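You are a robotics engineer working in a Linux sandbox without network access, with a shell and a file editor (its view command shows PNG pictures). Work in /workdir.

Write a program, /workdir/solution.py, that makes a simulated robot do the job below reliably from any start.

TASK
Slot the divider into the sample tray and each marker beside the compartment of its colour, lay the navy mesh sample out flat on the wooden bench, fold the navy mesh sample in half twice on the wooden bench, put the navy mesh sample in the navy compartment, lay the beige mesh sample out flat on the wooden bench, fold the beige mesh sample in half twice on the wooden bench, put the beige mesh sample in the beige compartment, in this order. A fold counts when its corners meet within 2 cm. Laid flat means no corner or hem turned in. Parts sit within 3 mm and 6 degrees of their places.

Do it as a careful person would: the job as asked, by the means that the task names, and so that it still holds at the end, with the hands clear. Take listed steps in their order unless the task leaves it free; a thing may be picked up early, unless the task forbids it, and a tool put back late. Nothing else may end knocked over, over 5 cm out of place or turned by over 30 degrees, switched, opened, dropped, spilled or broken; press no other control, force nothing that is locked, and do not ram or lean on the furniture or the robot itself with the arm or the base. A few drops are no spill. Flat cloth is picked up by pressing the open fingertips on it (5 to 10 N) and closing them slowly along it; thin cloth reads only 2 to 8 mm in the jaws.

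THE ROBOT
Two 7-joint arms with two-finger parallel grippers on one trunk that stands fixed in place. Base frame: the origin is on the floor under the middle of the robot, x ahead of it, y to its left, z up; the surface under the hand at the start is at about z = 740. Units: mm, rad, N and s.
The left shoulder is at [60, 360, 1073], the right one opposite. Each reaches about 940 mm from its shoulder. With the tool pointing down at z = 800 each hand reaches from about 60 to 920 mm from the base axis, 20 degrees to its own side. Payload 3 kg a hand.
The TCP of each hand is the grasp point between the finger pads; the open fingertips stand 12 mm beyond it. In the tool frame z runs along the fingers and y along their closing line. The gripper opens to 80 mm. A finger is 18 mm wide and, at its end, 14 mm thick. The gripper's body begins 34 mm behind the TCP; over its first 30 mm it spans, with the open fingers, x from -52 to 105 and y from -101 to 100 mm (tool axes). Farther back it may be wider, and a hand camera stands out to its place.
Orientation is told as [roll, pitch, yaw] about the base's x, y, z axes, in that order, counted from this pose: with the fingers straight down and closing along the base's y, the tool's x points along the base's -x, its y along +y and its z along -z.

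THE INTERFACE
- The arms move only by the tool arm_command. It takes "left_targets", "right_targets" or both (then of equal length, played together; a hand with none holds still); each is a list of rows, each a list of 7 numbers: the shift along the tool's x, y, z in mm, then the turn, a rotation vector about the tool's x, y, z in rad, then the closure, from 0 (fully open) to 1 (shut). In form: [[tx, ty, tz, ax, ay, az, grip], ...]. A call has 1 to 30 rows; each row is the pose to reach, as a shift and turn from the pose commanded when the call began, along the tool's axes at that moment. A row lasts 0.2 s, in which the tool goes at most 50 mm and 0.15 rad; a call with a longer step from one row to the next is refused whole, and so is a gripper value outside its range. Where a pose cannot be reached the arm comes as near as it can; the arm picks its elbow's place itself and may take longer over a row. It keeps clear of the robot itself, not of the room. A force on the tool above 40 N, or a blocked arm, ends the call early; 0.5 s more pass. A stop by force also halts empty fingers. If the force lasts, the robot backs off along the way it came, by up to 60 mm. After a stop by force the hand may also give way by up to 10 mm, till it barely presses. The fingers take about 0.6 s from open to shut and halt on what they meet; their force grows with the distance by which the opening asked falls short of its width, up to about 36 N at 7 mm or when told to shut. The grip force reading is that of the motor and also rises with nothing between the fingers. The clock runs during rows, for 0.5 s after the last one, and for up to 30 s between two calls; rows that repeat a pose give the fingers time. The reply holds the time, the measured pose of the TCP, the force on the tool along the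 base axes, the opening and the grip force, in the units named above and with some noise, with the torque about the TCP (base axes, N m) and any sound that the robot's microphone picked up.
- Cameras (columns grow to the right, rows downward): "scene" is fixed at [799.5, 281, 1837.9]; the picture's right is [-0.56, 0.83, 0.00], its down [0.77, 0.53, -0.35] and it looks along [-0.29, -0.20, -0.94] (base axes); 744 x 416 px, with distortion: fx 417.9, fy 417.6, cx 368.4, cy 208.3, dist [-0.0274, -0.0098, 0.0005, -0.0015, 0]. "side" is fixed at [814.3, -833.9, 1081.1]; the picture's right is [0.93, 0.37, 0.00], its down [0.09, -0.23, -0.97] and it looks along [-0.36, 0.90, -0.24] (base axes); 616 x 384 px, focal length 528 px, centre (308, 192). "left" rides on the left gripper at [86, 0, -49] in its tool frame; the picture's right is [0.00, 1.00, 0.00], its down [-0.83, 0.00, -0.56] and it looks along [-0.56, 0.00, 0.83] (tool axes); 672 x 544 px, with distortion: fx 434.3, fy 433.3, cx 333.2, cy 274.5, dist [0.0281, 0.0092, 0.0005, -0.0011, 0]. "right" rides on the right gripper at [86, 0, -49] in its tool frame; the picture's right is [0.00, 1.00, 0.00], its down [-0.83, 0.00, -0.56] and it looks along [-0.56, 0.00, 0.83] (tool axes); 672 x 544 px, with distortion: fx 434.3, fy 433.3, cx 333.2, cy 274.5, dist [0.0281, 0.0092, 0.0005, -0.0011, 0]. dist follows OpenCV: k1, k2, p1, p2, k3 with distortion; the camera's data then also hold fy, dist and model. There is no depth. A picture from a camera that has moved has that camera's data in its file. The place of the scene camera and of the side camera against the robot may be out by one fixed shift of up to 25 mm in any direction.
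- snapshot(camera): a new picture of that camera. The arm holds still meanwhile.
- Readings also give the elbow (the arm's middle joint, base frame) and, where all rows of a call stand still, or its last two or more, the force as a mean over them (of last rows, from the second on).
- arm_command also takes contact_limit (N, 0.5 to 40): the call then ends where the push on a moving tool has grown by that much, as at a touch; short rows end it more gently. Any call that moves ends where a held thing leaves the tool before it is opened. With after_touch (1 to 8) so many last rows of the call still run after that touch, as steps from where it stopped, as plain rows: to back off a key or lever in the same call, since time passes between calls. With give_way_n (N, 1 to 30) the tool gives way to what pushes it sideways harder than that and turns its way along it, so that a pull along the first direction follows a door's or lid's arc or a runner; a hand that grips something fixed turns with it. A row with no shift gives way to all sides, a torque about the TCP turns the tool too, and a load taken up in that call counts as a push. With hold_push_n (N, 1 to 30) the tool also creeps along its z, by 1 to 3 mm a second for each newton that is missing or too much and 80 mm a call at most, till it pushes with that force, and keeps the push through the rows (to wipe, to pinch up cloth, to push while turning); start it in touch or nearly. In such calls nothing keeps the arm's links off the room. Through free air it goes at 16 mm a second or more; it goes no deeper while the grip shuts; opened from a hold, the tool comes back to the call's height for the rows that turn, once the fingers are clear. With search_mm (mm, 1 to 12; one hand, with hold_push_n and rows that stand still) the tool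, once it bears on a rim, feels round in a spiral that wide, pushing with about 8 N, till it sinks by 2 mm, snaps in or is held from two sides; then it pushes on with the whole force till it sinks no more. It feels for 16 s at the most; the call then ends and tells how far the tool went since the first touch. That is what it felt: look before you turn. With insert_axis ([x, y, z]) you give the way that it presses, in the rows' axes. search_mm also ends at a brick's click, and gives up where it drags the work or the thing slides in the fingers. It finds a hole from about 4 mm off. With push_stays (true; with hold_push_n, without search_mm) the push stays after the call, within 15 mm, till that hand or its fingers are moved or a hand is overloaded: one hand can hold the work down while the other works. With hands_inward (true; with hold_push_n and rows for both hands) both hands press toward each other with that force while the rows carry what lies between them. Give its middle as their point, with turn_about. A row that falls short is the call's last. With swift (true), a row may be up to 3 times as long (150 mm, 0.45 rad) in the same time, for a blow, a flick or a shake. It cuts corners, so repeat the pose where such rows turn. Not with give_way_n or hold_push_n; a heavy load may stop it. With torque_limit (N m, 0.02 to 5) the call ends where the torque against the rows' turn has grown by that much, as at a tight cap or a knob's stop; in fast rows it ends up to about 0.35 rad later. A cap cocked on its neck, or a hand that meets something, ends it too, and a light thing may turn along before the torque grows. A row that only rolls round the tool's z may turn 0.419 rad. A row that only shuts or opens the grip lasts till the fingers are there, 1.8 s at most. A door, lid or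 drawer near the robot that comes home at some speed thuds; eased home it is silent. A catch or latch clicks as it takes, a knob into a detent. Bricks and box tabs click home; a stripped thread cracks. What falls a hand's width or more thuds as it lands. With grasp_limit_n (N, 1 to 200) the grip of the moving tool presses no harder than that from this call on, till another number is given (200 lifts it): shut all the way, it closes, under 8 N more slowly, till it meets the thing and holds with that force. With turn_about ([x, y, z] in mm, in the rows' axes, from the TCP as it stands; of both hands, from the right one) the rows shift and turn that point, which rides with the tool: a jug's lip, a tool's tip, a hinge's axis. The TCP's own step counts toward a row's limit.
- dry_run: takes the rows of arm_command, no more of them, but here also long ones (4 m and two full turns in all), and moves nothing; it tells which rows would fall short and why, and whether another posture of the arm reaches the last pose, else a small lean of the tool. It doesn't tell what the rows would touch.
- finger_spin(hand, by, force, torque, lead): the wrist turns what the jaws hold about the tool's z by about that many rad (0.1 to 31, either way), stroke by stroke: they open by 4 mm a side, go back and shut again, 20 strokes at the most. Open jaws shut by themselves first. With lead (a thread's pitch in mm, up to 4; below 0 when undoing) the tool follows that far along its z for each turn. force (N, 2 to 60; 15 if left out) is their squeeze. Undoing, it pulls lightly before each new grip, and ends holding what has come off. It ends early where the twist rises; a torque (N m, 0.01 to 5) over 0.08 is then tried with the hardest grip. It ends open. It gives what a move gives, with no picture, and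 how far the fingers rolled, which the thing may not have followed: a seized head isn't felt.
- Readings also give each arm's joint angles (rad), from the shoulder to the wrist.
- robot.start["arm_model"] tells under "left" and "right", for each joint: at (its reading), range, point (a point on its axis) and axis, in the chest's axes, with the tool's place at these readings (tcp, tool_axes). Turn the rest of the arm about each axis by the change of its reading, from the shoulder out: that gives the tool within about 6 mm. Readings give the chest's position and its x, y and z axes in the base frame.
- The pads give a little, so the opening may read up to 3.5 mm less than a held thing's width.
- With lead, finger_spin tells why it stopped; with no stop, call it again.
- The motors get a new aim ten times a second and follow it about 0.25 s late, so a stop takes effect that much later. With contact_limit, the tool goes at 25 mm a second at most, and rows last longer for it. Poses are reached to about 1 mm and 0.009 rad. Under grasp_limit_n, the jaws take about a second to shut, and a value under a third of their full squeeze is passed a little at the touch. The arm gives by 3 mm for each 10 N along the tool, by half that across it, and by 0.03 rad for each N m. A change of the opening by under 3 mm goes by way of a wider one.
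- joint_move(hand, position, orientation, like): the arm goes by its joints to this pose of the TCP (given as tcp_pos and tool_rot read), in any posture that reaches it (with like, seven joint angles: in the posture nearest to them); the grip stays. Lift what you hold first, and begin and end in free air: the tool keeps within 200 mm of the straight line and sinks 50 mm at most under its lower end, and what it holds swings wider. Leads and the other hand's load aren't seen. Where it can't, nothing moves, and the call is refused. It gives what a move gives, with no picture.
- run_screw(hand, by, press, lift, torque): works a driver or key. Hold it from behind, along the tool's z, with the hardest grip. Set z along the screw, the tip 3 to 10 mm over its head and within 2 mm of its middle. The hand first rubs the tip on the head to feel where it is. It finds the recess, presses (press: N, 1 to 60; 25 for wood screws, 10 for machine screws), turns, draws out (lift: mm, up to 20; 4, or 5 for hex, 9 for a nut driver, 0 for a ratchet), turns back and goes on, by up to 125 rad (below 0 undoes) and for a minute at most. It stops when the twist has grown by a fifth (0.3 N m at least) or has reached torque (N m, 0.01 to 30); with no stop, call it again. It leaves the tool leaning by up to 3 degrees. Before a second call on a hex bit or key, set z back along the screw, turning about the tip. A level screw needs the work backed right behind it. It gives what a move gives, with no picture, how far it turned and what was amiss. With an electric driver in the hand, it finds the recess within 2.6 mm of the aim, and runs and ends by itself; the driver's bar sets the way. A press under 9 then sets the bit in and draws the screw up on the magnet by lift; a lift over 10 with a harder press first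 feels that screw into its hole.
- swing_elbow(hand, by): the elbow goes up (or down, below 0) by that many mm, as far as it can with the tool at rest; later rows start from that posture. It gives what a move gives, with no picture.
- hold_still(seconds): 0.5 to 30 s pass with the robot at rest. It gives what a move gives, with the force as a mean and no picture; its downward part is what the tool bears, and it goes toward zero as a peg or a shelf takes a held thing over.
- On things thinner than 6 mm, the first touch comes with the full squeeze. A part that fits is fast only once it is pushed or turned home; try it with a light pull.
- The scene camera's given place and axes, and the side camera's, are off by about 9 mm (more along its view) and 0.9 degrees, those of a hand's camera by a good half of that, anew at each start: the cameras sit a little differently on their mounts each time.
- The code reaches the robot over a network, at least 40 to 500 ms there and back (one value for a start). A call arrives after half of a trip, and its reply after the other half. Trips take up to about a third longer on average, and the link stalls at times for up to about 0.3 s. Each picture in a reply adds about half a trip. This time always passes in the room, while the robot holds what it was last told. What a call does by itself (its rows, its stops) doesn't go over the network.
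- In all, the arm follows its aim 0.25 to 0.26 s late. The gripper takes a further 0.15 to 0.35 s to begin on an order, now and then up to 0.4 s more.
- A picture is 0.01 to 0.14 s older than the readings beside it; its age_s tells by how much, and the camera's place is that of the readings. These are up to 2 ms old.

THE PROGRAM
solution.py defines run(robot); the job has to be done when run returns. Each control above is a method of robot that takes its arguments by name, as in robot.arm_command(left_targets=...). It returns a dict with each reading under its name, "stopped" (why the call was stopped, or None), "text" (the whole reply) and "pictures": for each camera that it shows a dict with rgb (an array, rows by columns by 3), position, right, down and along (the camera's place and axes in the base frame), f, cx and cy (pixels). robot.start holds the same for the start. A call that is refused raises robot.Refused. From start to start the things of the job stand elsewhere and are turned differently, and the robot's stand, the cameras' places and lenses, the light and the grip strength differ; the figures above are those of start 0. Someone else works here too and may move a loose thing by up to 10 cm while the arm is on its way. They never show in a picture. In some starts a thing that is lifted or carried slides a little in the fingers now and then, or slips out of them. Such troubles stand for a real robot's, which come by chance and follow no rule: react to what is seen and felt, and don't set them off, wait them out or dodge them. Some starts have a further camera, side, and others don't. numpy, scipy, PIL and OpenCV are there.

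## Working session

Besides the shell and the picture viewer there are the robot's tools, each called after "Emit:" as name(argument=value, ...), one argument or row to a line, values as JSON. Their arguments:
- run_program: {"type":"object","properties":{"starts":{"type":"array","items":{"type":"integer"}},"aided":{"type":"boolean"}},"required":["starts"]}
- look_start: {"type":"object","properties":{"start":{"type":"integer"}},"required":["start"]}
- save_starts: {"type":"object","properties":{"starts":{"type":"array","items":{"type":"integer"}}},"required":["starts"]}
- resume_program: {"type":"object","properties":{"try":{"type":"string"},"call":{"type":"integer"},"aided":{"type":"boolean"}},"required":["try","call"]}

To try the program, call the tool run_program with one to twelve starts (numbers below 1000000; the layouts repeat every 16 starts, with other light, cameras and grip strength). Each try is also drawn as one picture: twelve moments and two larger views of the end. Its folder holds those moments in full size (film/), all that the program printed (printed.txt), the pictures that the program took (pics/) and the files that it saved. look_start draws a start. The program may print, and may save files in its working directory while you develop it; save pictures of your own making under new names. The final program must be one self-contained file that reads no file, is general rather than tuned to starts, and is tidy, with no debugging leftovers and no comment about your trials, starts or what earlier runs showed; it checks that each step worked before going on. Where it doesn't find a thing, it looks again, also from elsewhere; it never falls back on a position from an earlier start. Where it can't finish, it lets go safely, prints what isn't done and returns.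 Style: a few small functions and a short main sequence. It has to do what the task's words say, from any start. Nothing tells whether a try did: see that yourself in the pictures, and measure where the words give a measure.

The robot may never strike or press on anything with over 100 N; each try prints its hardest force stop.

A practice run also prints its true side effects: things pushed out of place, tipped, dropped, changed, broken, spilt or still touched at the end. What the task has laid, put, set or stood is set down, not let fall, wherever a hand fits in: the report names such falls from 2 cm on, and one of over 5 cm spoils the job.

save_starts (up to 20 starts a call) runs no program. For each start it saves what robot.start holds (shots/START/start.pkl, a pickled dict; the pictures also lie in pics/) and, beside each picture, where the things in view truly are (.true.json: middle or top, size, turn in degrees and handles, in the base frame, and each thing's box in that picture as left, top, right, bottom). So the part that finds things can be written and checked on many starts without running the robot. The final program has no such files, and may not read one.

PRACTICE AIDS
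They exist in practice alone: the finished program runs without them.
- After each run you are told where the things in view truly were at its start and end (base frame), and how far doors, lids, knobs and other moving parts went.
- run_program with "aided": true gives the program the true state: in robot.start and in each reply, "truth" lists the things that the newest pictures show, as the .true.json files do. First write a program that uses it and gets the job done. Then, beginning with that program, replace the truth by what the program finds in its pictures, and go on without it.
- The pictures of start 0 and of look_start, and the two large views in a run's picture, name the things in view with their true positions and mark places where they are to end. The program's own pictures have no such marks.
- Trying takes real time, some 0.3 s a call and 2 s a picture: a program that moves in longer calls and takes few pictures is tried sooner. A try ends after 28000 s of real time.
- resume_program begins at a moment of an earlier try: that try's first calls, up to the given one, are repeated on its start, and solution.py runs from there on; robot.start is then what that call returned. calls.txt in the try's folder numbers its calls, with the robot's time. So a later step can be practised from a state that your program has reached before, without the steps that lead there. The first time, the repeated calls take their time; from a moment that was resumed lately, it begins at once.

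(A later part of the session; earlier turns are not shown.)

```bash
cd /workdir && cat lib/60_cloth.py lib/70_fold.py; cat exp/c2.py
```

```text
# ---------------------------------------------------------------- seeing the samples

LONG, SHORT = 378.0, 291.0      # a sample's hems
PITCH = 5.6                     # from thread to thread of its weave


def grown(mask, by):
    """A mask widened by so many pixels, or narrowed if that is below 0."""
    disc = cv2.getStructuringElement(cv2.MORPH_ELLIPSE, (2 * abs(by) + 1,) * 2)
    return (cv2.dilate if by > 0 else cv2.erode)(mask.astype(np.uint8), disc) > 0


def largest(mask):
    labels, _ = ndimage.label(mask)
    return mask & (labels == np.bincount(labels[mask], minlength=1).argmax())


def unit(direction):
    return heading(bearing(direction))


class Corner(NamedTuple):
    point: np.ndarray
    legs: np.ndarray        # along its two edges; the second is a quarter turn to the left of the first
    clear: float            # how far from the corner the cloth is smooth and its edges straight
    run: int                # its place along the outline, which runs anticlockwise


class Sample:
    """A mesh sample as one picture shows it, redrawn from straight above at a pixel for each millimetre."""

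    def __init__(self, views, colour, centre, reach=330, z=BENCH + 3):
        self.views, view = views, views[0]
        self.origin, steps = vec(centre[0] - reach, centre[1] - reach, z), np.arange(2 * reach)
        pixels = view.pixels(self.origin + lattice(steps, steps, [0])).reshape(2 * reach, -1, 2).astype(np.float32)
        self.seen = view.shows(pixels)
        rgb = blur(view.rgb, 0.4 * view.inner[0, 0] / np.linalg.norm(view.place - at(centre, z)))
        rgb = np.clip(cv2.remap(rgb, pixels, None, cv2.INTER_CUBIC, borderMode=cv2.BORDER_REPLICATE), 0, 255)
        self.tone = np.log((rgb + 12) / (280 - rgb))
        self.weave, self.twist, bare = self.find_weave()
        blueness = blur(np.log((rgb[..., 2] + 12) / (rgb[..., 0] + 12)), 2)
        blue = blueness - np.median(blueness[bare] if bare.any() else blueness) > 0.4
        self.mask = self.find_mask(grown(blue, -2) if colour == "navy" else ~grown(blue, 6), bare | (blue != (colour == "navy")))
        self.area = self.mask.sum()
        if self.area:
            ring = max(cv2.findContours(self.mask.astype(np.uint8), cv2.RETR_EXTERNAL, cv2.CHAIN_APPROX_NONE)[0], key=len)[:, 0]
            run = np.r_[0, np.cumsum(np.linalg.norm(np.diff(ring, axis=0), axis=1))]
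            self.outline = self.origin + np.stack([np.interp(np.arange(run[-1]), run, k) for k in (ring[:, 1], ring[:, 0], 0 * run)], 1)
            self.middle = self.origin + [*ndimage.center_of_mass(self.mask), 0]
            self.whole = self.value(ndimage.binary_erosion(self.seen, iterations=12), self.outline).min() > 0.5
        self.corners = self.find_corners() if self.area > 2000 else []

    def value(self, image, points):
        return sample(image.astype(np.float32), (points - self.origin)[..., 1::-1])

    def box(self):
        """The least rectangle round the outline: its middle, its axes and its sides, the longer first."""
        middle, sides, degrees = cv2.minAreaRect(self.outline[:, :2].astype(np.float32))
        angle = wrap(np.radians(degrees) + (sides[0] < sides[1]) * np.pi / 2, np.pi, np.pi / 2)
        return at(middle, BENCH), heading(angle), heading(angle - np.pi / 2), max(sides), min(sides)

    def is_flat(self):
        """Whether it shows four corners, its hems at full length between them, and its full area."""
        corners = np.array([corner.point for corner in sorted(self.corners, key=lambda corner: corner.run) if corner.clear > 40])
        if len(corners) != 4:
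            return False
        hems = np.sort(np.linalg.norm(corners - np.roll(corners, 1, 0), axis=1))
        return np.abs(hems - [SHORT, SHORT, LONG, LONG]).max() < 11 and self.area > 0.97 * LONG * SHORT

    def long_hems(self):
        """Pairs of corners with a long hem between them; seen from that hem, the left one comes first."""
        corners = sorted((corner for corner in self.corners if corner.clear > 40), key=lambda corner: corner.run)
        return [(a, b) for a, b in zip(corners, corners[1:] + corners[:1])
                if -55 < (b.run - a.run) % len(self.outline) - LONG < 45
                and self.smooth(np.array([a.point + [40, 22] @ a.legs, b.point + [22, 40] @ b.legs]),
                                np.array([a.legs[0], b.legs[1]]), 24).all()]

    def smooth(self, points, directions, reach):
        """Which of these lines, given by their middles, run over one layer of smooth cloth."""
        lines = points[:, None] + directions[:, None] * np.linspace(-reach, reach, 13)[:, None]
        twist = np.hypot(*(self.value(part(4 * self.twist), lines).mean(1) for part in (np.cos, np.sin)))
        return (self.value(self.weave * self.mask, lines).min(1) > 2) & (twist > 0.8)

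    def sweep_heights(self, levels):
        """How badly the pictures agree at each pixel, were the cloth at each of these heights."""
        eye, costs = self.views[0].camera()[0], []
        for z in levels:
            scale = (z - eye[2]) / (self.origin[2] - eye[2])
            plane = np.c_[[0, scale, 0], [scale, 0, 0], eye + (self.origin - eye) * scale]
            first, *others = (cv2.warpPerspective(view.detail, view.camera()[1] @ (plane - np.outer(view.camera()[0], UP)), self.mask.shape,
                                                  flags=cv2.WARP_INVERSE_MAP | cv2.INTER_CUBIC) for view in self.views)
            costs.append(blur(sum((other - first) ** 2 for other in others), 2))
        return np.array(costs)

    @cached_property
    def height(self):
        """The z of the cloth at each pixel."""
        levels = np.arange(BENCH - 8, BENCH + 76, 2)
        costs = self.sweep_heights(levels)
        best = costs.argmin(0).clip(1, len(levels) - 2)
        below, here, above = (np.take_along_axis(costs, best[None] + k, 0)[0] for k in (-1, 0, 1))
        height = levels[best] + np.clip((below - above) / (below - 2 * here + above + 1e-6), -2, 2)
        return np.where(self.mask, cv2.medianBlur(height.astype(np.float32), 5), BENCH)

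    def find_weave(self):
        """How clearly threads cross at each pixel, their direction up to a quarter turn, and where all is smooth."""
        grey = self.tone.mean(2)
        grey -= blur(grey, 2.5)
        x, y = np.indices(grey.shape, np.float32) * np.float32(2 * np.pi / PITCH)
        angles, waves = np.arange(12, dtype=np.float32) * np.float32(np.pi / 12), []
        for angle in angles:
            phase = x * np.cos(angle) + y * np.sin(angle)
            waves.append(np.hypot(blur(grey * np.cos(phase), 4), blur(grey * np.sin(phase), 4)))
        waves = np.array(waves)
        crossed, floor = np.minimum(waves[:6], waves[6:]), np.sort(waves, 0)[3]
        noise = np.percentile(floor[self.seen], 30)
        twist = np.angle(np.tensordot(np.exp(4j * angles[:6]), crossed ** 2, 1)) / 4
        return blur(crossed.max(0), 2) / (blur(floor, 3) + 1.3 * noise) * self.seen, twist, self.seen & (waves.max(0) < 5 * noise)

    def find_mask(self, coloured, other):
        """The largest woven patch of the right colour, out to the sharpest edge round it."""
        woven = grown(grown(coloured & (self.weave > 3), -4), 4)
        patch = largest(ndimage.binary_fill_holes(grown(woven, 14)))
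        inside = grown(patch, -14) & coloured
        outside = ~grown(patch, 10) | (other & ~grown(inside, 4)) | ~self.seen
        smooth = blur(self.tone, 1.6)
        slope = np.hypot(*(np.linalg.norm(np.gradient(smooth, axis=k), axis=2) for k in (0, 1)))
        cost = (np.sqrt(slope / slope.max()) * 60000).astype(np.uint16)
        return largest(flood(cost, grown(inside, -4), outside))

    def find_corners(self):
        """The square corners of the outline whose edges run with the weave, the clearest first."""
        ring, corners = self.outline, []
        ahead, behind = np.roll(ring, -25, 0) - ring, np.roll(ring, 25, 0) - ring
        bend = np.linalg.norm(ahead + behind, axis=1) * self.value(self.mask, ring + (ahead + behind) / 4)
        for i in np.flatnonzero((bend > 22) & (bend == ndimage.maximum_filter1d(bend, 50, mode="wrap"))):
            sides = [ring[(i + way * np.arange(6, 120)) % len(ring)] for way in (1, -1)]
            legs = np.array([unit(side[25:40].mean(0) - side[:15].mean(0)) for side in sides])
            normals = np.cross(UP, legs)[:, :2]
            if abs(legs[0] @ legs[1]) > 0.3:
                continue
            point = at(np.linalg.solve(normals, [normal @ side[:30, :2].mean(0) for normal, side in zip(normals, sides)]), ring[0, 2])
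            legs = np.array([heading(bearing(legs.sum(0)) + turn) for turn in (-np.pi / 4, np.pi / 4)])
            twist = self.twist[tuple((point + legs.sum(0) * 20 - self.origin)[:2].astype(int).clip(0, len(self.twist) - 1))]
            straight = [np.argmax(np.r_[abs(np.cross(leg, side - point)[:, 2]) > 3 + np.arange(114) / 8, True]) + 6
                        for leg, side in zip(legs, sides)]
            steps = lattice(*[np.arange(14, 120, 4)] * 2)
            rough = self.value(self.weave, point + steps @ legs) < 2
            if abs(wrap(twist - bearing(legs[0]), np.pi / 2)) < 0.2:
                corners.append(Corner(point, legs, min(*straight, steps[rough].sum(1).min(initial=120)), i))
        return sorted(corners, key=lambda corner: -corner.clear)


def flood(cost, inside, outside):
    """Where the flood from inside arrives first, when both floods rise through the costs."""
    for level in np.percentile(cost[~inside & ~outside], np.linspace(4, 100, 25)) if inside.any() else ():
        low = (cost <= level)
        for _ in range(6):
            inside = inside | (grown(inside, 1) & low & ~outside)
            outside = outside | (grown(outside, 1) & low & ~inside)
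    return inside
# ---------------------------------------------------------------- handling the samples

P = dict(press=4, end2=80, bias2=0, yaw2=0, aim1=0, lift2=1.0, edge='open', lean=0.2, lean2=0.2, depth=55, gap=72, push3=5, along3=0, hold3=200)
SHUT = 1.2


class Pinch(NamedTuple):
    point: np.ndarray       # where the open fingers come down
    yaw: float
    gap: float
    slide: np.ndarray       # the hand moves by this while it shuts, so that the inner finger stays put
    corner: np.ndarray = None


def corner_pinch(corner, leg, yaw):
    """A pinch that closes along one leg of a corner, with the hand turned near to a yaw."""
    hem, side = corner.legs[leg], corner.legs[1 - leg]
    return Pinch(corner.point + 40 * hem + 15 * side, wrap(bearing(hem) - np.pi / 2, np.pi, yaw), 50, 19 * hem, corner.point)


def all_pinches(sample):
    """Pinches at the corners and, near the outline, wherever one smooth layer lies on top; each with its worth."""
    pinches = [(100 + corner.clear, corner_pinch(corner, leg, 0)) for corner in sample.corners for leg in (0, 1)
               if corner.clear > 40 and sample.smooth((corner.point + np.roll([40, 22], leg) @ corner.legs)[None], corner.legs[[leg]], 24)]
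    spots = grid(sample.middle, 280, 14)
    depth = sample.value(ndimage.distance_transform_edt(sample.mask), spots)
    spots = spots[(depth > 22) & (depth < 60)]
    for yaw in np.arange(-3, 3) * np.pi / 6:
        smooth = sample.smooth(spots, np.tile(heading(yaw + np.pi / 2), (len(spots), 1)), 38)
        pinches += [(0, Pinch(spot, yaw, 56, np.zeros(3))) for spot in spots[smooth]]
    return pinches


def bulk(yaw, direction):
    """How far a hand stands out from its TCP in a direction."""
    x, y, _ = direction @ tool(yaw)
    return max(101 * abs(y) + 52 * abs(x), 105 * x + 45 * abs(y))


class Folder:
    """Lays out, folds and stows the samples, on the bare part of the bench to the left of the tray."""

    def __init__(self, cell):
        self.cell, self.arms = cell, cell.arms
        self.random = np.random.default_rng(0)
        rim = cell.tray[0] + lattice([-205, 205], [-155, 155], [0]) @ cell.tray[1].T
        self.side = rim[:, 1].max() + 245
        self.front = self.find_front(rim[:, 0].min())
        self.middle = vec(self.front + 185, self.side, BENCH)
        self.arms.parking["left"][:2] = self.front + 120, self.side + 440
        self.last_seen = {"navy": self.middle + [0, 280, 0], "beige": self.middle + [280, 320, 0]}
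        log('zone', self.front, self.side)

    def find_front(self, beyond):
        """The x of the bench's front edge: the first long line on the robot's side of a given x."""
        line, xs = Shape([(vec(0, -300, 0), vec(0, 300, 0), UP, UP)], 8), np.arange(beyond - 15, beyond - 300, -1.0)
        for back in (0, 100, -60):
            view = self.arms.look("right", vec(beyond - back, self.side - 150, BENCH), 500, 0.05)
            if view:
                scores = line.score([view], *combine(lattice(xs, [self.side - 150], [BENCH]), yawed(np.arange(-3, 4) / 100)))
                scores = scores.reshape(len(xs), -1).max(1)
                if scores.max() > 0.55:
                    first = np.argmax(scores > 0.55)
                    return xs[first + scores[first:first + 6].argmax()]
        raise Trouble("the bench's edge was not found")

    def see(self, colour, distance=490, z=BENCH + 3):
        """The whole sample from above; looks where it was last, then all over the bench."""
        spots = sorted(lattice((self.front + 150, self.front + 420), self.side + np.arange(-700, 400, 330), [BENCH]),
                       key=lambda spot: span(spot, self.last_seen[colour]))
        for spot in [self.last_seen[colour]] + spots:
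            for far, yaw in ((distance, 0), (500, 0), (500, 1.3), (600, 0)):
                hand = "left" if spot[1] > -30 else "right"
                self.arms.park(OTHER[hand])
                views = self.arms.scan(hand, at(spot, BENCH), far, 0.12, -SIDE[hand] * yaw)
                sample = views and Sample(views, colour, spot, z=z)
                if not sample or sample.area < 3000:
                    break
                spot = self.last_seen[colour] = sample.middle
                show(sample, colour)
                if sample.whole:
                    return sample
        raise Trouble(f"the {colour} sample was not found")

    def can_pinch(self, pinches):
        return all(pinch.point[0] - abs(np.sin(pinch.yaw)) * pinch.gap / 2 > self.front + 12
                   and self.arms.reaches(hand, at(pinch.point, z), tool(pinch.yaw))
                   for hand, pinch in pinches.items() for z in (BENCH + TIP, BENCH + 180))

    def holding(self, hands):
        return all(self.arms.width(hand) > SHUT + 1 for hand in hands)

    def still_there(self, hand, pinch, colour):
        """Whether a look from just above shows the cloth where it is to be pinched."""
        near = Sample([self.arms.photo(hand)], colour, pinch.point, 130)
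        if pinch.corner is None:
            log('still', hand, near.value(near.mask, grid(pinch.point, 20, 10)).mean())
            return near.value(near.mask, grid(pinch.point, 20, 10)).mean() > 0.3
        log('still', hand, [(corner.point - pinch.corner)[:2].round().tolist() for corner in near.corners if span(corner.point, pinch.corner) < 60])
< truncated lines 261-290 >
...nd: [(arms.pos(hand) + UP * 30,), (arms.pos(hand) + UP * 170, None, 80)] for hand in hands}, step=25)

    def unpinch(self):
        """Lets go of a long hem by the pinch in reverse, which draws its pleats out again."""
        arms = self.arms
        middle, along = (arms.pos("left") + arms.pos("right")) / 2, unit(arms.pos("left") - arms.pos("right"))
        arms.glide({hand: [(None,)] for hand in HANDS}, rows=4, hold_push_n=P['press'])
        arms.glide({hand: [(at(middle + along * SIDE[hand] * (LONG / 2 - 40 + P.get('over', 0)), arms.pos(hand)[2]), None, 50)] for hand in HANDS},
                   rows=10, hold_push_n=P['press'])
        arms.glide({hand: [(arms.pos(hand) + UP * 30,), (arms.pos(hand) + UP * 170, None, 80)] for hand in HANDS}, step=25)

    def width(self):
        return span(self.arms.pos("left"), self.arms.pos("right"))

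    def sweep(self, way, width, step=32, **options):
        """Takes both hands, side by side, through places given by depth on the bench and height over it."""
        return self.arms.glide({hand: [(vec(self.front + x, self.side + SIDE[hand] * width / 2, BENCH + z), tool(self.yaws[hand]))
                                       for x, z in way] for hand in HANDS}, step=step, **options)

    def hang(self, pinches, depth, height):
        """Lifts the cloth in both hands and draws it taut; returns how far apart they are then, or 0 if one lost it."""
        arms, width = self.arms, self.width()
        start, angle = (arms.pos("left") + arms.pos("right")) / 2, bearing(arms.pos("left") - arms.pos("right"))
        goal, turn = vec(self.front + depth, self.side, BENCH + height), wrap(np.pi / 2 - angle)
        self.yaws = {hand: 0 if abs(pinch.yaw + turn) < 0.5 else pinch.yaw + turn for hand, pinch in pinches.items()}
        ways = {hand: [(at(start + (goal - start) * u, start[2] + (goal - start)[2] * rise) + heading(angle + turn * u) * SIDE[hand] * width / 2,
                        tool(pinch.yaw + (self.yaws[hand] - pinch.yaw) * u))
                       for u, rise in ((0, 0.1), (0.3, 0.45), (0.65, 0.8), (1, 1))] for hand, pinch in pinches.items()}
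        if arms.glide(ways, step=32) and self.holding(HANDS):
            self.sweep([(depth, height)], 470, step=4, contact_limit=2.5)
            log('taut', width, self.width(), arms.now['left_contact_force'], arms.now['right_contact_force'])
        return self.width() - 6 if self.holding(HANDS) else 0

    def lay(self, way, width):
        """Lays what hangs in the hands on the bench, drawing it away from the robot (1) or toward it (-1)."""
        path = [(190 + way * x, z) for x, z in ((-180, 320), (-145, 280), (10, 130), (135, 25), (140, 19))]
        if not self.sweep(path, width):
            self.sweep(path[-2:-1], min(width, self.width()))

    def hem_pinches(self, sample, ways):
        """Pinches for the ends of a long hem, and the way that it is to be laid (the first of these ways that suits)."""
        for way in ways:
            for a, b in sample.long_hems():
                (left, left_leg), (right, right_leg) = [(a, 0), (b, 1)][::-way]
                yaw = wrap(bearing(left.point - right.point) - np.pi / 2)
                pinches = {"left": corner_pinch(left, left_leg, yaw), "right": corner_pinch(right, right_leg, yaw)}
                if abs(yaw) < 1.6 and self.can_pinch(pinches):
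                    return pinches, way
        return None, 0

    def wide_pinches(self, sample, missed):
        """Pinches far apart for both hands, at corners as far as there are any, or None."""
        choices = [(worth + self.random.normal(0, 10), pinch) for worth, pinch in all_pinches(sample)
                   if all(span(pinch.point, spot) > 35 for spot in missed)]
        points, worths = np.array([pinch.point for _, pinch in choices]), np.array([worth for worth, _ in choices])
        scores = (np.linalg.norm(points - points[:, None], axis=2) + worths + worths[:, None]) * (points[:, None, 1] > points[:, 1])
        tries = 0
        for index in np.argsort(-scores, None)[:3000]:
            pair = dict(zip(HANDS, (choices[k][1] for k in divmod(index, len(choices)))))
            across = unit(pair["left"].point - pair["right"].point)
            pair = {hand: pinch._replace(yaw=wrap(pinch.yaw, np.pi, bearing(across) - np.pi / 2 - 0.6 * SIDE[hand]))
                    for hand, pinch in pair.items()}
            room = span(*(pinch.point + pinch.slide for pinch in pair.values()))
            if room > 12 + sum(bulk(pinch.yaw, -SIDE[hand] * across) for hand, pinch in pair.items()):
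                if self.can_pinch(pair):
                    return pair
                tries += 1
                if tries > 8:
                    break
        return None

    def drag(self, sample, colour, missed):
        """Draws the sample by its leading corner to the middle of the bare place, or across it if it is there."""
        way = self.middle - sample.middle
        way = unit(way) if span(way) > 70 else heading(self.random.choice([-1, 1]) * self.random.uniform(1.2, 1.9))
        goal = at(self.middle + way * [110, 150, 0], BENCH + 25)
        for _, pinch in sorted(all_pinches(sample), key=lambda choice: -choice[1].point @ way - choice[0] / 2)[:60]:
            for hand in sorted(HANDS, key=lambda hand: span(self.arms.shoulder(hand), pinch.point)):
                if (all(span(pinch.point, spot) > 35 for spot in missed) and self.can_pinch({hand: pinch})
                        and self.arms.reaches(hand, goal, tool(pinch.yaw))):
                    log('drag', hand, pinch.point, goal)
                    if not self.pinch({hand: pinch}, colour):
                        return [pinch.point]
                    start = self.arms.pos(hand)
                    self.arms.glide({hand: [(start + UP * 20,), (at((start + goal) / 2, BENCH + 70),), (goal,)]}, step=30)
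                    self.release([hand])
                    self.last_seen[colour] = self.middle
                    return []
        raise Trouble(f"the {colour} sample is out of reach")

    def lay_flat(self, colour):
        """Spreads the sample out; returns the pinches for the hem by which it can be folded."""
        way, missed = 1, []
        for _ in range(12):
            sample = self.see(colour)
            near, _ = self.hem_pinches(sample, [-1])
            if near and sample.is_flat() and span(sample.middle, self.middle) < 120:
                return near
            hem, way = self.hem_pinches(sample, [-way, way] if way else [-1, 1])
            pinches = hem or (span(sample.middle, self.middle) < 330 and self.wide_pinches(sample, missed))
            log('lay', 'hem' if hem else 'wide' if pinches else 'drag', way)
            if not pinches:
                missed = self.drag(sample, colour, missed)
            elif self.pinch(pinches, colour):
                width = self.hang(pinches, *((190 - 180 * way, 350) if hem else (60, 390)))
                if hem and abs(width - (LONG - 115)) < 22:
                    self.lay(way, width)
                    self.unpinch()
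                else:
                    self.sweep([(20, 390), (10, 320), (90, 240), (230, 110), (350, 28)], self.width() - 10)
                    self.release(HANDS)
                self.last_seen[colour], missed = self.middle, []
            else:
                missed += [pinches[self.random.choice(HANDS)].point]
        raise Trouble(f"the {colour} sample would not lie flat")

    def corner_below(self, hand, colour):
        """The corner of the lower half that lies before a hand, or None."""
        spot = at(self.arms.pos(hand) + [-55, 50 * SIDE[hand], 0], BENCH + 3)
        near = Sample([self.arms.photo(hand)], colour, spot, 130)
        corners = [corner for corner in near.corners if span(corner.point, spot) < 55
                   and corner.legs.sum(0) @ [1, -SIDE[hand], 0] > 1.9]
        log('below', hand, [(corner.point - spot)[:2].round().tolist() for corner in corners])
        return min(corners, key=lambda corner: corner.point[0]).point if corners else None

    def fold_first(self, colour, hem):
        """Hangs the flat sample by its near hem, lays the lower half out and brings the hem back over it."""
        arms = self.arms
        if not self.pinch(hem, colour):
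            return False
        width = self.hang(hem, 60, 310)
        self.last_seen[colour] = self.middle + [50, 0, 0]
        done = width and self.sweep([(90, 305), (140, 260), (265, 155), (250, 125), (215, 85)], width, step=28)
        below = [self.corner_below(hand, colour) for hand in HANDS] if done else [None]
        if any(corner is None for corner in below) or abs(span(*below) - LONG) > 15 or not self.holding(HANDS):
            self.sweep([(330, 320)], self.width())
            self.lay(-1, self.width())
            self.release(HANDS)
            return False
        along = unit(below[0] - below[1])
        middle, axes = (below[0] + below[1]) / 2 + np.cross(along, UP) * (15 + P['aim1']), tool(bearing(along) - np.pi / 2)
        ends = {hand: middle + along * SIDE[hand] * width / 2 for hand in HANDS}
        arms.glide({hand: [(at(ends[hand], BENCH + z) + np.cross(along, UP) * back, axes) for back, z in ((25, 55), (6, 32), (0, 23))]
                    for hand in HANDS}, step=12)
        log('fold1', width, span(*below), *below)
        self.unpinch()
        return True

    def fold_second(self, colour, strip):
        """Lays the right half of the strip over its left half."""
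        arms, (middle, along, across, length, _) = self.arms, strip.box()
        length = LONG
        pinch = Pinch(middle - along * (length / 2 - 44) + across * P['bias2'], bearing(across), 64, along * 28)
        goal = middle + along * (length / 2 - P['end2']) + across * P['bias2']
        for hand in ("right", "left"):
            if self.can_pinch({hand: pinch}) and self.can_pinch({hand: pinch._replace(point=goal)}):
                break
        else:
            return False
        if not self.pinch({hand: pinch}, colour):
            return False
        start = arms.pos(hand)
        way = ((.03, 35), (.12, 85), (.28, 125), (.48, 135), (.66, 100), (.82, 55), (.92, 36), (1, 32))
        arms.glide({hand: [(at(start + (goal - start) * u, start[2] + z * P['lift2']), tool(pinch.yaw + P['yaw2'] * u)) for u, z in way]}, step=25)
        log('fold2', hand, arms.width(hand), goal)
        arms.move(hand, gap=72)
        arms.glide({hand: [(arms.pos(hand) + UP * 40,), (arms.pos(hand) + UP * 150,)]}, step=20)
        self.last_seen[colour] = middle + along * length / 4
        return True

    def stow(self, colour, stack):
        """Gathers one edge of the folded sample in the jaws and lays it into its compartment."""
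        arms, (middle, along, across, length, width) = self.arms, stack.box()
        self.cell.check_tray()
        centre, frame = self.cell.tray
        inward, half, to = {'open': (-along, length / 2, -frame[:, 1]), 'spine': (along, length / 2, frame[:, 1]),
                            'far': (-across, width / 2, -frame[:, 0]), 'near': (across, width / 2, frame[:, 0])}[P['edge']]
        yaw = wrap(bearing(inward) - np.pi / 2, np.pi, 0.3)

        def pose(tip, inward, lean, gap):
            axes = spin(np.cross(inward, UP) * lean) @ tool(wrap(bearing(inward) - np.pi / 2, np.pi, yaw))
            return tip - axes[:, 2] * TIP - axes[:, 1] * np.sign(axes[:, 1] @ inward) * gap / 2, axes, gap

        side = across if P['edge'] in ('open', 'spine') else along
        tip = at(middle - inward * (half - P['depth']) + side * P['along3'], BENCH + 15)
        arms.park("left")
        if not arms.travel("right", *pose(tip + UP * 150, inward, P['lean'], P['gap'])[:2]):
            return False
        arms.move("right", *pose(tip + UP * 35, inward, P['lean'], P['gap']), step=20)
        arms.touch("right", *pose(tip - UP * 3, inward, P['lean'], P['gap'])[:2], limit=3)
        arms.move("right", rows=4, hold_push_n=P['push3'])
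        tip[2] += arms.pos("right")[2] - pose(tip, inward, P['lean'], P['gap'])[0][2]
        log('tip', tip[2])
        arms.photo("right")
        arms.glide({"right": [pose(tip, inward, P['lean'] + (P['lean2'] - P['lean']) * u, P['gap'] + (18 - P['gap']) * u) for u in (.33, .66, 1)]},
                   rows=5, hold_push_n=P['push3'])
        arms.move("right", gap=4, grasp_limit_n=P['hold3'])
        arms.photo("right")
        held = arms.width("right")
        log('gathered', held)
        floor = at(centre + frame @ COMPARTMENT[colour], BENCH + 6) + side * P['along3']
        hang, end = 2 * half - P['depth'], half - P['depth'] + 4
        arms.glide({"right": [pose(tip + inward * s + UP * z, inward, lean, held)[:2] for s, z, lean in ((5, 30, P['lean2']), (40, 110, 0), (60, hang + 50, 0))]}, step=25)
        arms.photo("right"); arms.look("left", arms.pos("right") - UP * 70, 300, 0.95, -0.9); arms.park("left")
        arms.glide({"right": [pose(floor - to * s + UP * z, to, 0, held)[:2] for s, z in ((end - hang + 5, hang + 50), (end - hang + 5, hang + 15))]}, step=28)
        arms.glide({"right": [pose(floor - to * (end - s * hang) + UP * (26 + z * hang), to, 0, held)[:2] for s, z in ((.7, .65), (.35, .32), (.08, .08), (0, 0))]}, step=18)
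        log('stow', arms.width('right'))
        arms.photo("right")
        arms.move("right", gap=held + 28, grasp_limit_n=200)
        arms.glide({"right": [(arms.pos("right") + UP * 40,), (arms.pos("right") + UP * 150,)]}, step=20)
        self.last_seen[colour] = floor
        return True
STOW = [dict(), dict(lean2=0.45), dict(lean=0, lean2=0), dict(depth=40, gap=60, lean2=0.45), dict(edge='spine', depth=45, gap=62, lean2=0.4), dict(edge='far', depth=50, gap=68, lean2=0.4),
        dict(edge='near', lean2=0.4), dict(lean=0.3, lean2=0.5)]
def run(robot):
    global LIMIT; LIMIT = 2100
    robot = Spy(robot); c = Cell(robot); n = startno() % 16; base = dict(P)
    try:
        c.survey_tray(); c.survey_left(); f = Folder(c)
        for k, colour in enumerate(('navy','beige')):
            P.update(base); P.update(press=(2.5, 4, 6)[n % 3], over=(0, 5)[n % 2]); P.update(STOW[(n + 4 * k) % 8]); log('P', P['press'], P['over'], STOW[(n + 4 * k) % 8])
            for _ in range(3):
                if f.fold_first(colour, f.lay_flat(colour)): break
                log('FAIL1')
            strip = f.see(colour, 400, BENCH+6); inspect(f, colour, 'strip', strip.box(), 746)
            if not f.fold_second(colour, strip): log('FAIL2'); return
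            stack = f.see(colour, 330, BENCH+14); inspect(f, colour, 'stack', stack.box(), 750)
            if not f.stow(colour, stack): log('FAIL3'); return
            inspect(f, colour, 'tray', (f.last_seen[colour], vec(0,1,0), vec(1,0,0), 186, 150), 756)
            log('time', time.time()-robot.t0)
    except Trouble as e: log('TROUBLE', e)
```

```bash
cd /workdir && sed -n 85,125p lib/70_fold.py; cat lib/50_cell.py
```

```text
    def can_pinch(self, pinches):
        return all(pinch.point[0] - abs(np.sin(pinch.yaw)) * pinch.gap / 2 > self.front + 12
                   and self.arms.reaches(hand, at(pinch.point, z), tool(pinch.yaw))
                   for hand, pinch in pinches.items() for z in (BENCH + TIP, BENCH + 180))

    def holding(self, hands):
        return all(self.arms.width(hand) > SHUT + 1 for hand in hands)

    def still_there(self, hand, pinch, colour):
        """Whether a look from just above shows the cloth where it is to be pinched."""
        near = Sample([self.arms.photo(hand)], colour, pinch.point, 130)
        if pinch.corner is None:
            log('still', hand, near.value(near.mask, grid(pinch.point, 20, 10)).mean())
            return near.value(near.mask, grid(pinch.point, 20, 10)).mean() > 0.3
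        log('still', hand, [(corner.point - pinch.corner)[:2].round().tolist() for corner in near.corners if span(corner.point, pinch.corner) < 60])
        return near.area and np.linalg.norm(near.outline - pinch.corner, axis=1).min() < 15

    def pinch(self, pinches, colour, push=6):
        """Presses the open fingertips on the cloth and closes them along it; tells whether every hand holds it."""
        arms = self.arms
        for hand in HANDS:
            if hand not in pinches or any(span(arms.pos(hand), pinches[other].point) < 260 for other in pinches if other != hand):
                arms.park(hand)
        for hand, pinch in pinches.items():
            if not arms.travel(hand, at(pinch.point, BENCH + 180), tool(pinch.yaw)):
                return False
        arms.glide({hand: [(at(pinch.point, BENCH + 130), tool(pinch.yaw), 80)] for hand, pinch in pinches.items()})
        if not all(self.still_there(hand, pinch, colour) for hand, pinch in pinches.items()):
            return False
        arms.glide({hand: [(at(pinch.point, BENCH + 45), tool(pinch.yaw), pinch.gap)] for hand, pinch in pinches.items()}, step=20)
        arms.glide({hand: [(at(pinch.point, BENCH + TIP + 5), tool(pinch.yaw))] for hand, pinch in pinches.items()},
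                   step=5, contact_limit=4)
        arms.glide({hand: [(None,)] for hand in pinches}, rows=4, hold_push_n=push)
        arms.glide({hand: [(arms.pos(hand) + pinch.slide, None, SHUT)] for hand, pinch in pinches.items()}, rows=14, hold_push_n=push)
        log('pinched', [arms.width(hand) for hand in pinches], [arms.pos(hand).round().tolist() for hand in pinches])
        if self.holding(pinches):
            return True
        self.release(pinches)
        return False

    def release(self, hands):
# ---------------------------------------------------------------- fitting out the tray

class Cell:
    """The robot at the bench, with what it has seen of the tray and the parts."""

    def __init__(self, robot):
        self.arms = Arms(robot)
        self.tray = None
        self.parts = {}
        self.last_seen = {}

    def survey_tray(self):
        """Finds the tray and, from several sides of it, how the right camera sits on its mount."""
        arms = self.arms
        arms.park("left")
        for x, y in ((600, -330), (600, 50), (560, -700), (600, -330)):
            view = arms.look("right", vec(x, y, BENCH), 620, 0.42)
            pose = view and tray_in(view)
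            if not pose:
                continue
            views = [view] + [arms.look("right", pose[0], *how) for how in ((480, 0.2, 0), (380, 0.3, 1.57), (420, 0.4, -0.9))]
            views = [view for view in views if view]
            seeds = [TRAY.fit([view], *TRAY.hunt([view], pose[0][None], pose[1][None], [10, 10, 6, .02, .02, .03]),
                              range(6), signed=True) for view in views]
            self.tray = TRAY.fit(views, at(pose[0], BENCH), yawed(bearing(pose[1][:, 0])), [0, 1, 5],
                                 [arms.lens["right"]], True, seeds)
            log('tray', self.tray[0], np.degrees(bearing(self.tray[1][:, 0])), [round(float(TRAY.score([view], *self.tray)), 2) for view in views])
            if len(views) > 2 and min(TRAY.score([view], *self.tray) for view in views) > 0.5:
                return
            arms.lens["right"][:] = 0
        raise Trouble("the tray was not found")

    def survey_left(self):
        """Finds, from the tray, how the left camera sits on its mount."""
        arms = self.arms
        arms.park("right")
        for how in ((560, 0.6, -1.2), (620, 0.7, -1.0), (520, 0.7, -1.4)):
            view = arms.look("left", self.tray[0] + [0, 60, 0], *how)
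            if view:
                seed = TRAY.hunt([view], self.tray[0][None], self.tray[1][None], [10, 10, 6, .02, .02, .03])
                TRAY.fit([view], *self.tray, [], [arms.lens["left"]], True, [TRAY.fit([view], *seed, range(6), signed=True)])
                log('left lens', arms.lens['left'] * [100, 100, 100, 1, 1, 1], TRAY.score([view], *self.tray))
                if TRAY.score([view], *self.tray) > 0.5:
                    break
                arms.lens["left"][:] = 0
        arms.park("left")

    def check_tray(self):
        """Looks where the tray stands now, and returns the picture."""
        for how in ((450, 0.2, 0.0), (560, 0.3, 1.2), (600, 0.4, -0.6)):
            view = self.arms.look("right", self.tray[0], *how)
            pose = view and (tray_near(view, *self.tray, 8) or tray_near(view, *self.tray, 120))
            if pose:
                self.tray = pose
                return view
        raise Trouble("the tray was lost from sight")

    def find_parts(self, name, others):
        """Looks for a part, first where it was last, then all over the bench; notes the others seen with it."""
        first = self.last_seen.get(name, self.tray[0] + [130, 350, 0])
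        spots = sorted(lattice((450, 750), (-650, -350, -50, 250), [BENCH]), key=lambda spot: span(spot, first))
        for k, spot in enumerate([at(first, BENCH)] * 2 + spots):
            ways = ((450, 0.45, 0.3), (380, 0.5, 1.2), (420, 0.55, -0.4)) if k != 1 else ((300, 0.3, 0), (330, 0.4, 1.7), (330, 0.6, 0.7))
            views = [view for view in (self.arms.look("right", spot, *how) for how in ways) if view]
            for each in [name, *others]:
                pose = search_part(views, each, spot, 240) or (each == name and search_part(views, each, spot, 240, 27))
                if pose:
                    self.parts[each], self.last_seen[each] = pose, pose[0]
                    log('found', each, pose[0], pose[1][2], *truth(each, pose))
                    if each == name:
                        found = views
            if name in self.parts:
                return found
        raise Trouble(f"the {NAME[name]} was not found")

    def obstacles(self, name):
        return fixed_boxes(self.tray) + [(*pose, SIZE[other]) for other, pose in self.parts.items() if other != name]

    def free_spot(self, room):
        """A bare place on the bench beside the tray."""
        wanted = at(self.tray[0] + [-130, 330, 0], BENCH)
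        spots, view = grid(wanted, 120, 10), self.arms.look("right", wanted, 520, 0.1)
        if view is None:
            raise Trouble("no place to put a part down is in view")
        spot = spots[np.argmax(np.minimum(view.room_at(spots), room) - 0.1 * np.linalg.norm(spots - wanted, axis=1))]
        log('free', spot - wanted, view.room_at(spots).max())
        return spot

    def holds(self, hand, grasp):
        return abs(self.arms.width(hand) - grasp.width + 1) < 3

    def let_go(self, hand, gap):
        arms = self.arms
        arms.move(hand, gap=gap, rows=2)
        arms.glide({hand: [(arms.pos(hand) - arms.axes(hand)[:, 2] * 25,), (arms.pos(hand) - arms.axes(hand)[:, 2] * 25 + UP * 50,)]},
                   step=15)

    def pick(self, name, grasp, views):
        """Takes a part up with the right hand, if a last look shows it still in its place."""
        arms, pose = self.arms, self.parts.pop(name)
        pos, axes = grasp.hand(pose, closed=False)
        arms.move("right", gap=80)
        if not arms.travel("right", pos - axes[:, 2] * 65, axes) and not arms.travel("right", pos + UP * 60, axes):
            return False
        view = arms.photo("right")
        nearby = BOX[name].hunt([view], pose[0][None], pose[1][None], [1, 1, 1, .01, .01, .01], 5)
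        log('last look', BOX[name].score([view], *nearby), nearby[0] - pose[0])
        if BOX[name].score([view], *nearby) < 0.35 or np.linalg.norm(nearby[0] - pose[0]) > 7:
            return False
        pos, axes = grasp.hand(refine(views + [view], name, *pose), closed=False)
        arms.move("right", pos - axes[:, 2] * 32, axes, grasp.gap(), rows=4, step=12)
        arms.touch("right", pos, axes)
        if np.linalg.norm(pos - arms.pos("right")) < 8:
            arms.move("right", gap=0)
        if not self.holds("right", grasp):
            self.let_go("right", grasp.gap())
            return False
        pos = arms.pos("right")
        # More than a newton hanging from the hand means that the part has caught on something.
        if arms.move("right", pos + UP * 16, step=4, contact_limit=6) and arms.weight("right") < 1.2:
            arms.move("right", pos + UP * 60, step=15)
            log('weight', arms.weight("right"))
            return self.holds("right", grasp)
        log('CAUGHT', arms.now['right_contact_force'])
        arms.touch("right", pos)
        self.let_go("right", grasp.gap())
        return False

    def bring(self, hand, name, grasp, goal, height):
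        """Carries the held part to that height over a goal; tells whether it is there and still held."""
        arms = self.arms
        pos, axes = grasp.hand(goal)
        above = at(pos, max(pos[2] + 60, arms.pos(hand)[2]))
        done = arms.carry(hand, above, axes) and arms.move(hand, pos + UP * height, axes, step=15)
        self.last_seen[name] = arms.pos(hand) - arms.axes(hand) @ grasp.frame.T @ grasp.point
        return done and self.holds(hand, grasp)

    def put_down(self, hand, name, grasp, goal):
        if self.bring(hand, name, grasp, goal, 20):
            self.arms.touch(hand, grasp.hand(goal)[0] - UP * 12, limit=2.5)
        self.let_go(hand, grasp.gap() + 8)

    def insert(self, name, grasp, goal):
        """Feels the held part into its slot; if it will not go, the part is stood on the bench."""
        arms = self.arms
        for offset in ((0, 0), (3, 1), (-3, -1)):
            if not self.bring("right", name, grasp, goal, 75):
                return False
            pose = tray_near(arms.photo("right"), *self.tray, 8)
            self.tray = pose or self.tray
            if not pose:
                self.check_tray()
            centre, axes = seat(self.tray, name)
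            goal = centre + axes[:, :2] @ offset, axes @ yawed(np.pi * (axes[:, 0] @ goal[1][:, 0] < 0))
            if not self.bring("right", name, grasp, goal, 40):
                return False
            pos, axes = grasp.hand(goal)
            arms.settle("right", pos + UP * (TRAY_HEIGHT - SLOT[name][2] + 6), axes)
            arms.touch("right", pos, limit=2.5)
            for search in ({}, {"search_mm": 4}, {"search_mm": 4}):
                if arms.pos("right")[2] > pos[2] + 4 and self.holds("right", grasp):
                    arms.move("right", rows=10, hold_push_n=8, insert_axis=(-axes[2]).tolist(), **search)
                    log('left to go', name, search, arms.pos('right') - pos)
            if arms.pos("right")[2] < pos[2] + 7 or arms.touch("right", pos + UP * 40, limit=12):
                self.let_go("right", grasp.width + 12)
                return True
        spot = self.free_spot(130)
        self.put_down("right", name, grasp, (spot + UP * SIZE[name][2] / 2, goal[1]))
        return False

    def press_home(self, name):
        """Presses on top of the slotted part with shut fingers; tells whether it is down on the tray's floor."""
        arms, (centre, axes) = self.arms, seat(self.tray, name)
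        heights = []
        for shift in (85, -85) if name == "divider" else (0,):
            pos = centre + axes[:, 0] * shift + UP * (SIZE[name][2] / 2 + TIP)
            turn = tool(wrap(bearing(axes[:, 1]), np.pi))
            arms.move("right", gap=2)
            if not arms.carry("right", pos + UP * 45, turn):
                return False
            arms.move("right", pos + UP * 26, step=10)
            arms.touch("right", pos - UP * 5, limit=10)
            height = arms.pos("right")[2] - pos[2]
            log('pressed', name, height, arms.pos('right')[2], self.tray[0][2])
            arms.move("right", pos + UP * 45, step=15)
            heights.append(height)
        return max(np.abs(heights)) < 2

    def hand_over(self, grasp, goal, spot):
        """The left hand takes the divider, which the right holds by its edges, and stands it on the bench."""
        arms = self.arms
        if not self.bring("right", "divider", grasp, goal, 0):
            return
        approach, outward = vec(0, -1, -1) / np.sqrt(2) @ goal[1], -np.sign(grasp.point[0]) * np.eye(3)[0]
        second = Grasp(outward * 70 - approach * 9, np.c_[outward, np.cross(approach, outward), approach], 0, SIZE["divider"][1])
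        pos, axes = second.hand(goal)
        arms.move("left", gap=45)
        if arms.travel("left", pos - axes[:, 2] * 90, axes):
            arms.move("left", pos - axes[:, 2] * 35, axes, step=15)
            arms.touch("left", pos, axes)
            arms.move("left", gap=0, rows=8)
        if self.holds("left", second):
            self.let_go("right", 60)
            arms.park("right")
            turn = spin([np.pi / 4, 0, 0]) @ goal[1]
            self.put_down("left", "divider", second, (spot + UP * SIZE["divider"][2] / 2, turn))
        else:
            self.let_go("left", 45)
            arms.park("left")
            self.put_down("right", "divider", grasp, (spot + UP * SIZE["divider"][1] / 2, spin([-np.pi / 4, 0, 0]) @ goal[1]))
        arms.park("left")

    def rearrange(self, name, views):
        """Moves a part to a bare place, and stands it up if that can be done."""
        pose, size = self.parts[name], SIZE[name]
        spot, flat = self.free_spot(size[0] / 2 + 60), levelled(pose[1])
        turns = yawed(np.radians([0, 45, -45, 90, -90, 135, -135, 180]))
        choices = [[(spot + UP * (abs(turn[2]) @ size / 2), turn) for turn in turns @ spin([tilt, 0, 0])] for tilt in (0, 0.16, -0.16)]
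        choices.append([(spot + UP * (abs(flat[2]) @ size / 2), turn) for turn in turns @ flat])
        passing = name == "divider" and abs(flat[2, 1]) > 0.5
        if passing:
            lying = yawed(-bearing(flat[:, 0])) @ flat
            choices = [[(vec(520, 0, BENCH + 150), spin([np.pi / 4, 0, 0]) @ turn @ lying) for turn in yawed(vec(0, np.pi))]]
        for goals in choices:
            plan = plan_transfer(self.arms, grasps(name, pose[1]), pose, goals, self.obstacles(name))
            if plan:
                log('rearrange', name, plan[0].point, plan[0].frame[:, 2], plan[0].skew, plan[1][1][2])
                if self.pick(name, plan[0], views):
                    return self.hand_over(*plan, spot) if passing else self.put_down("right", name, *plan)
                return None
        raise Trouble(f"the {NAME[name]} is out of the hand's reach")

    def slot(self, name, waiting):
        """Puts a part into its slot; waiting names the parts that still stand about."""
        for _ in range(9):
            self.parts.pop(name, None)
            views = self.find_parts(name, waiting)
            pose, (centre, axes) = self.parts[name], seat(self.tray, name)
            plan, upright = None, abs(pose[1][2, 2]) > 0.8
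            if upright and span(pose[0], centre) < 6 and pose[0][2] < centre[2] + 10:
                if self.press_home(name):
                    break
                continue
            if upright:
                pose = self.parts[name] = pose[0], pose[1] * [1, np.sign(pose[1][2, 2]), np.sign(pose[1][2, 2])]
                thin = [grasp for grasp in grasps(name, pose[1]) if grasp.width == SIZE[name][1]]
                plan = plan_transfer(self.arms, thin, pose, [(centre, axes), (centre, axes @ yawed(np.pi))], self.obstacles(name))
            in_the_way = [other for other in waiting if other in self.parts and upright
                          and clearance(self.parts[other][0][None], [(*pose, SIZE[name])]) < 90]
            if plan:
                log('plan', name, plan[0].point, plan[0].frame[:, 2], plan[0].skew)
                if self.pick(name, plan[0], views) and self.insert(name, *plan) and self.press_home(name):
                    break
            else:
                self.rearrange(min(in_the_way, key=lambda other: self.parts[other][0][1], default=name), views)
        else:
            raise Trouble(f"the {NAME[name]} would not go into its slot")
        self.parts[name] = seat(self.tray, name)
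```

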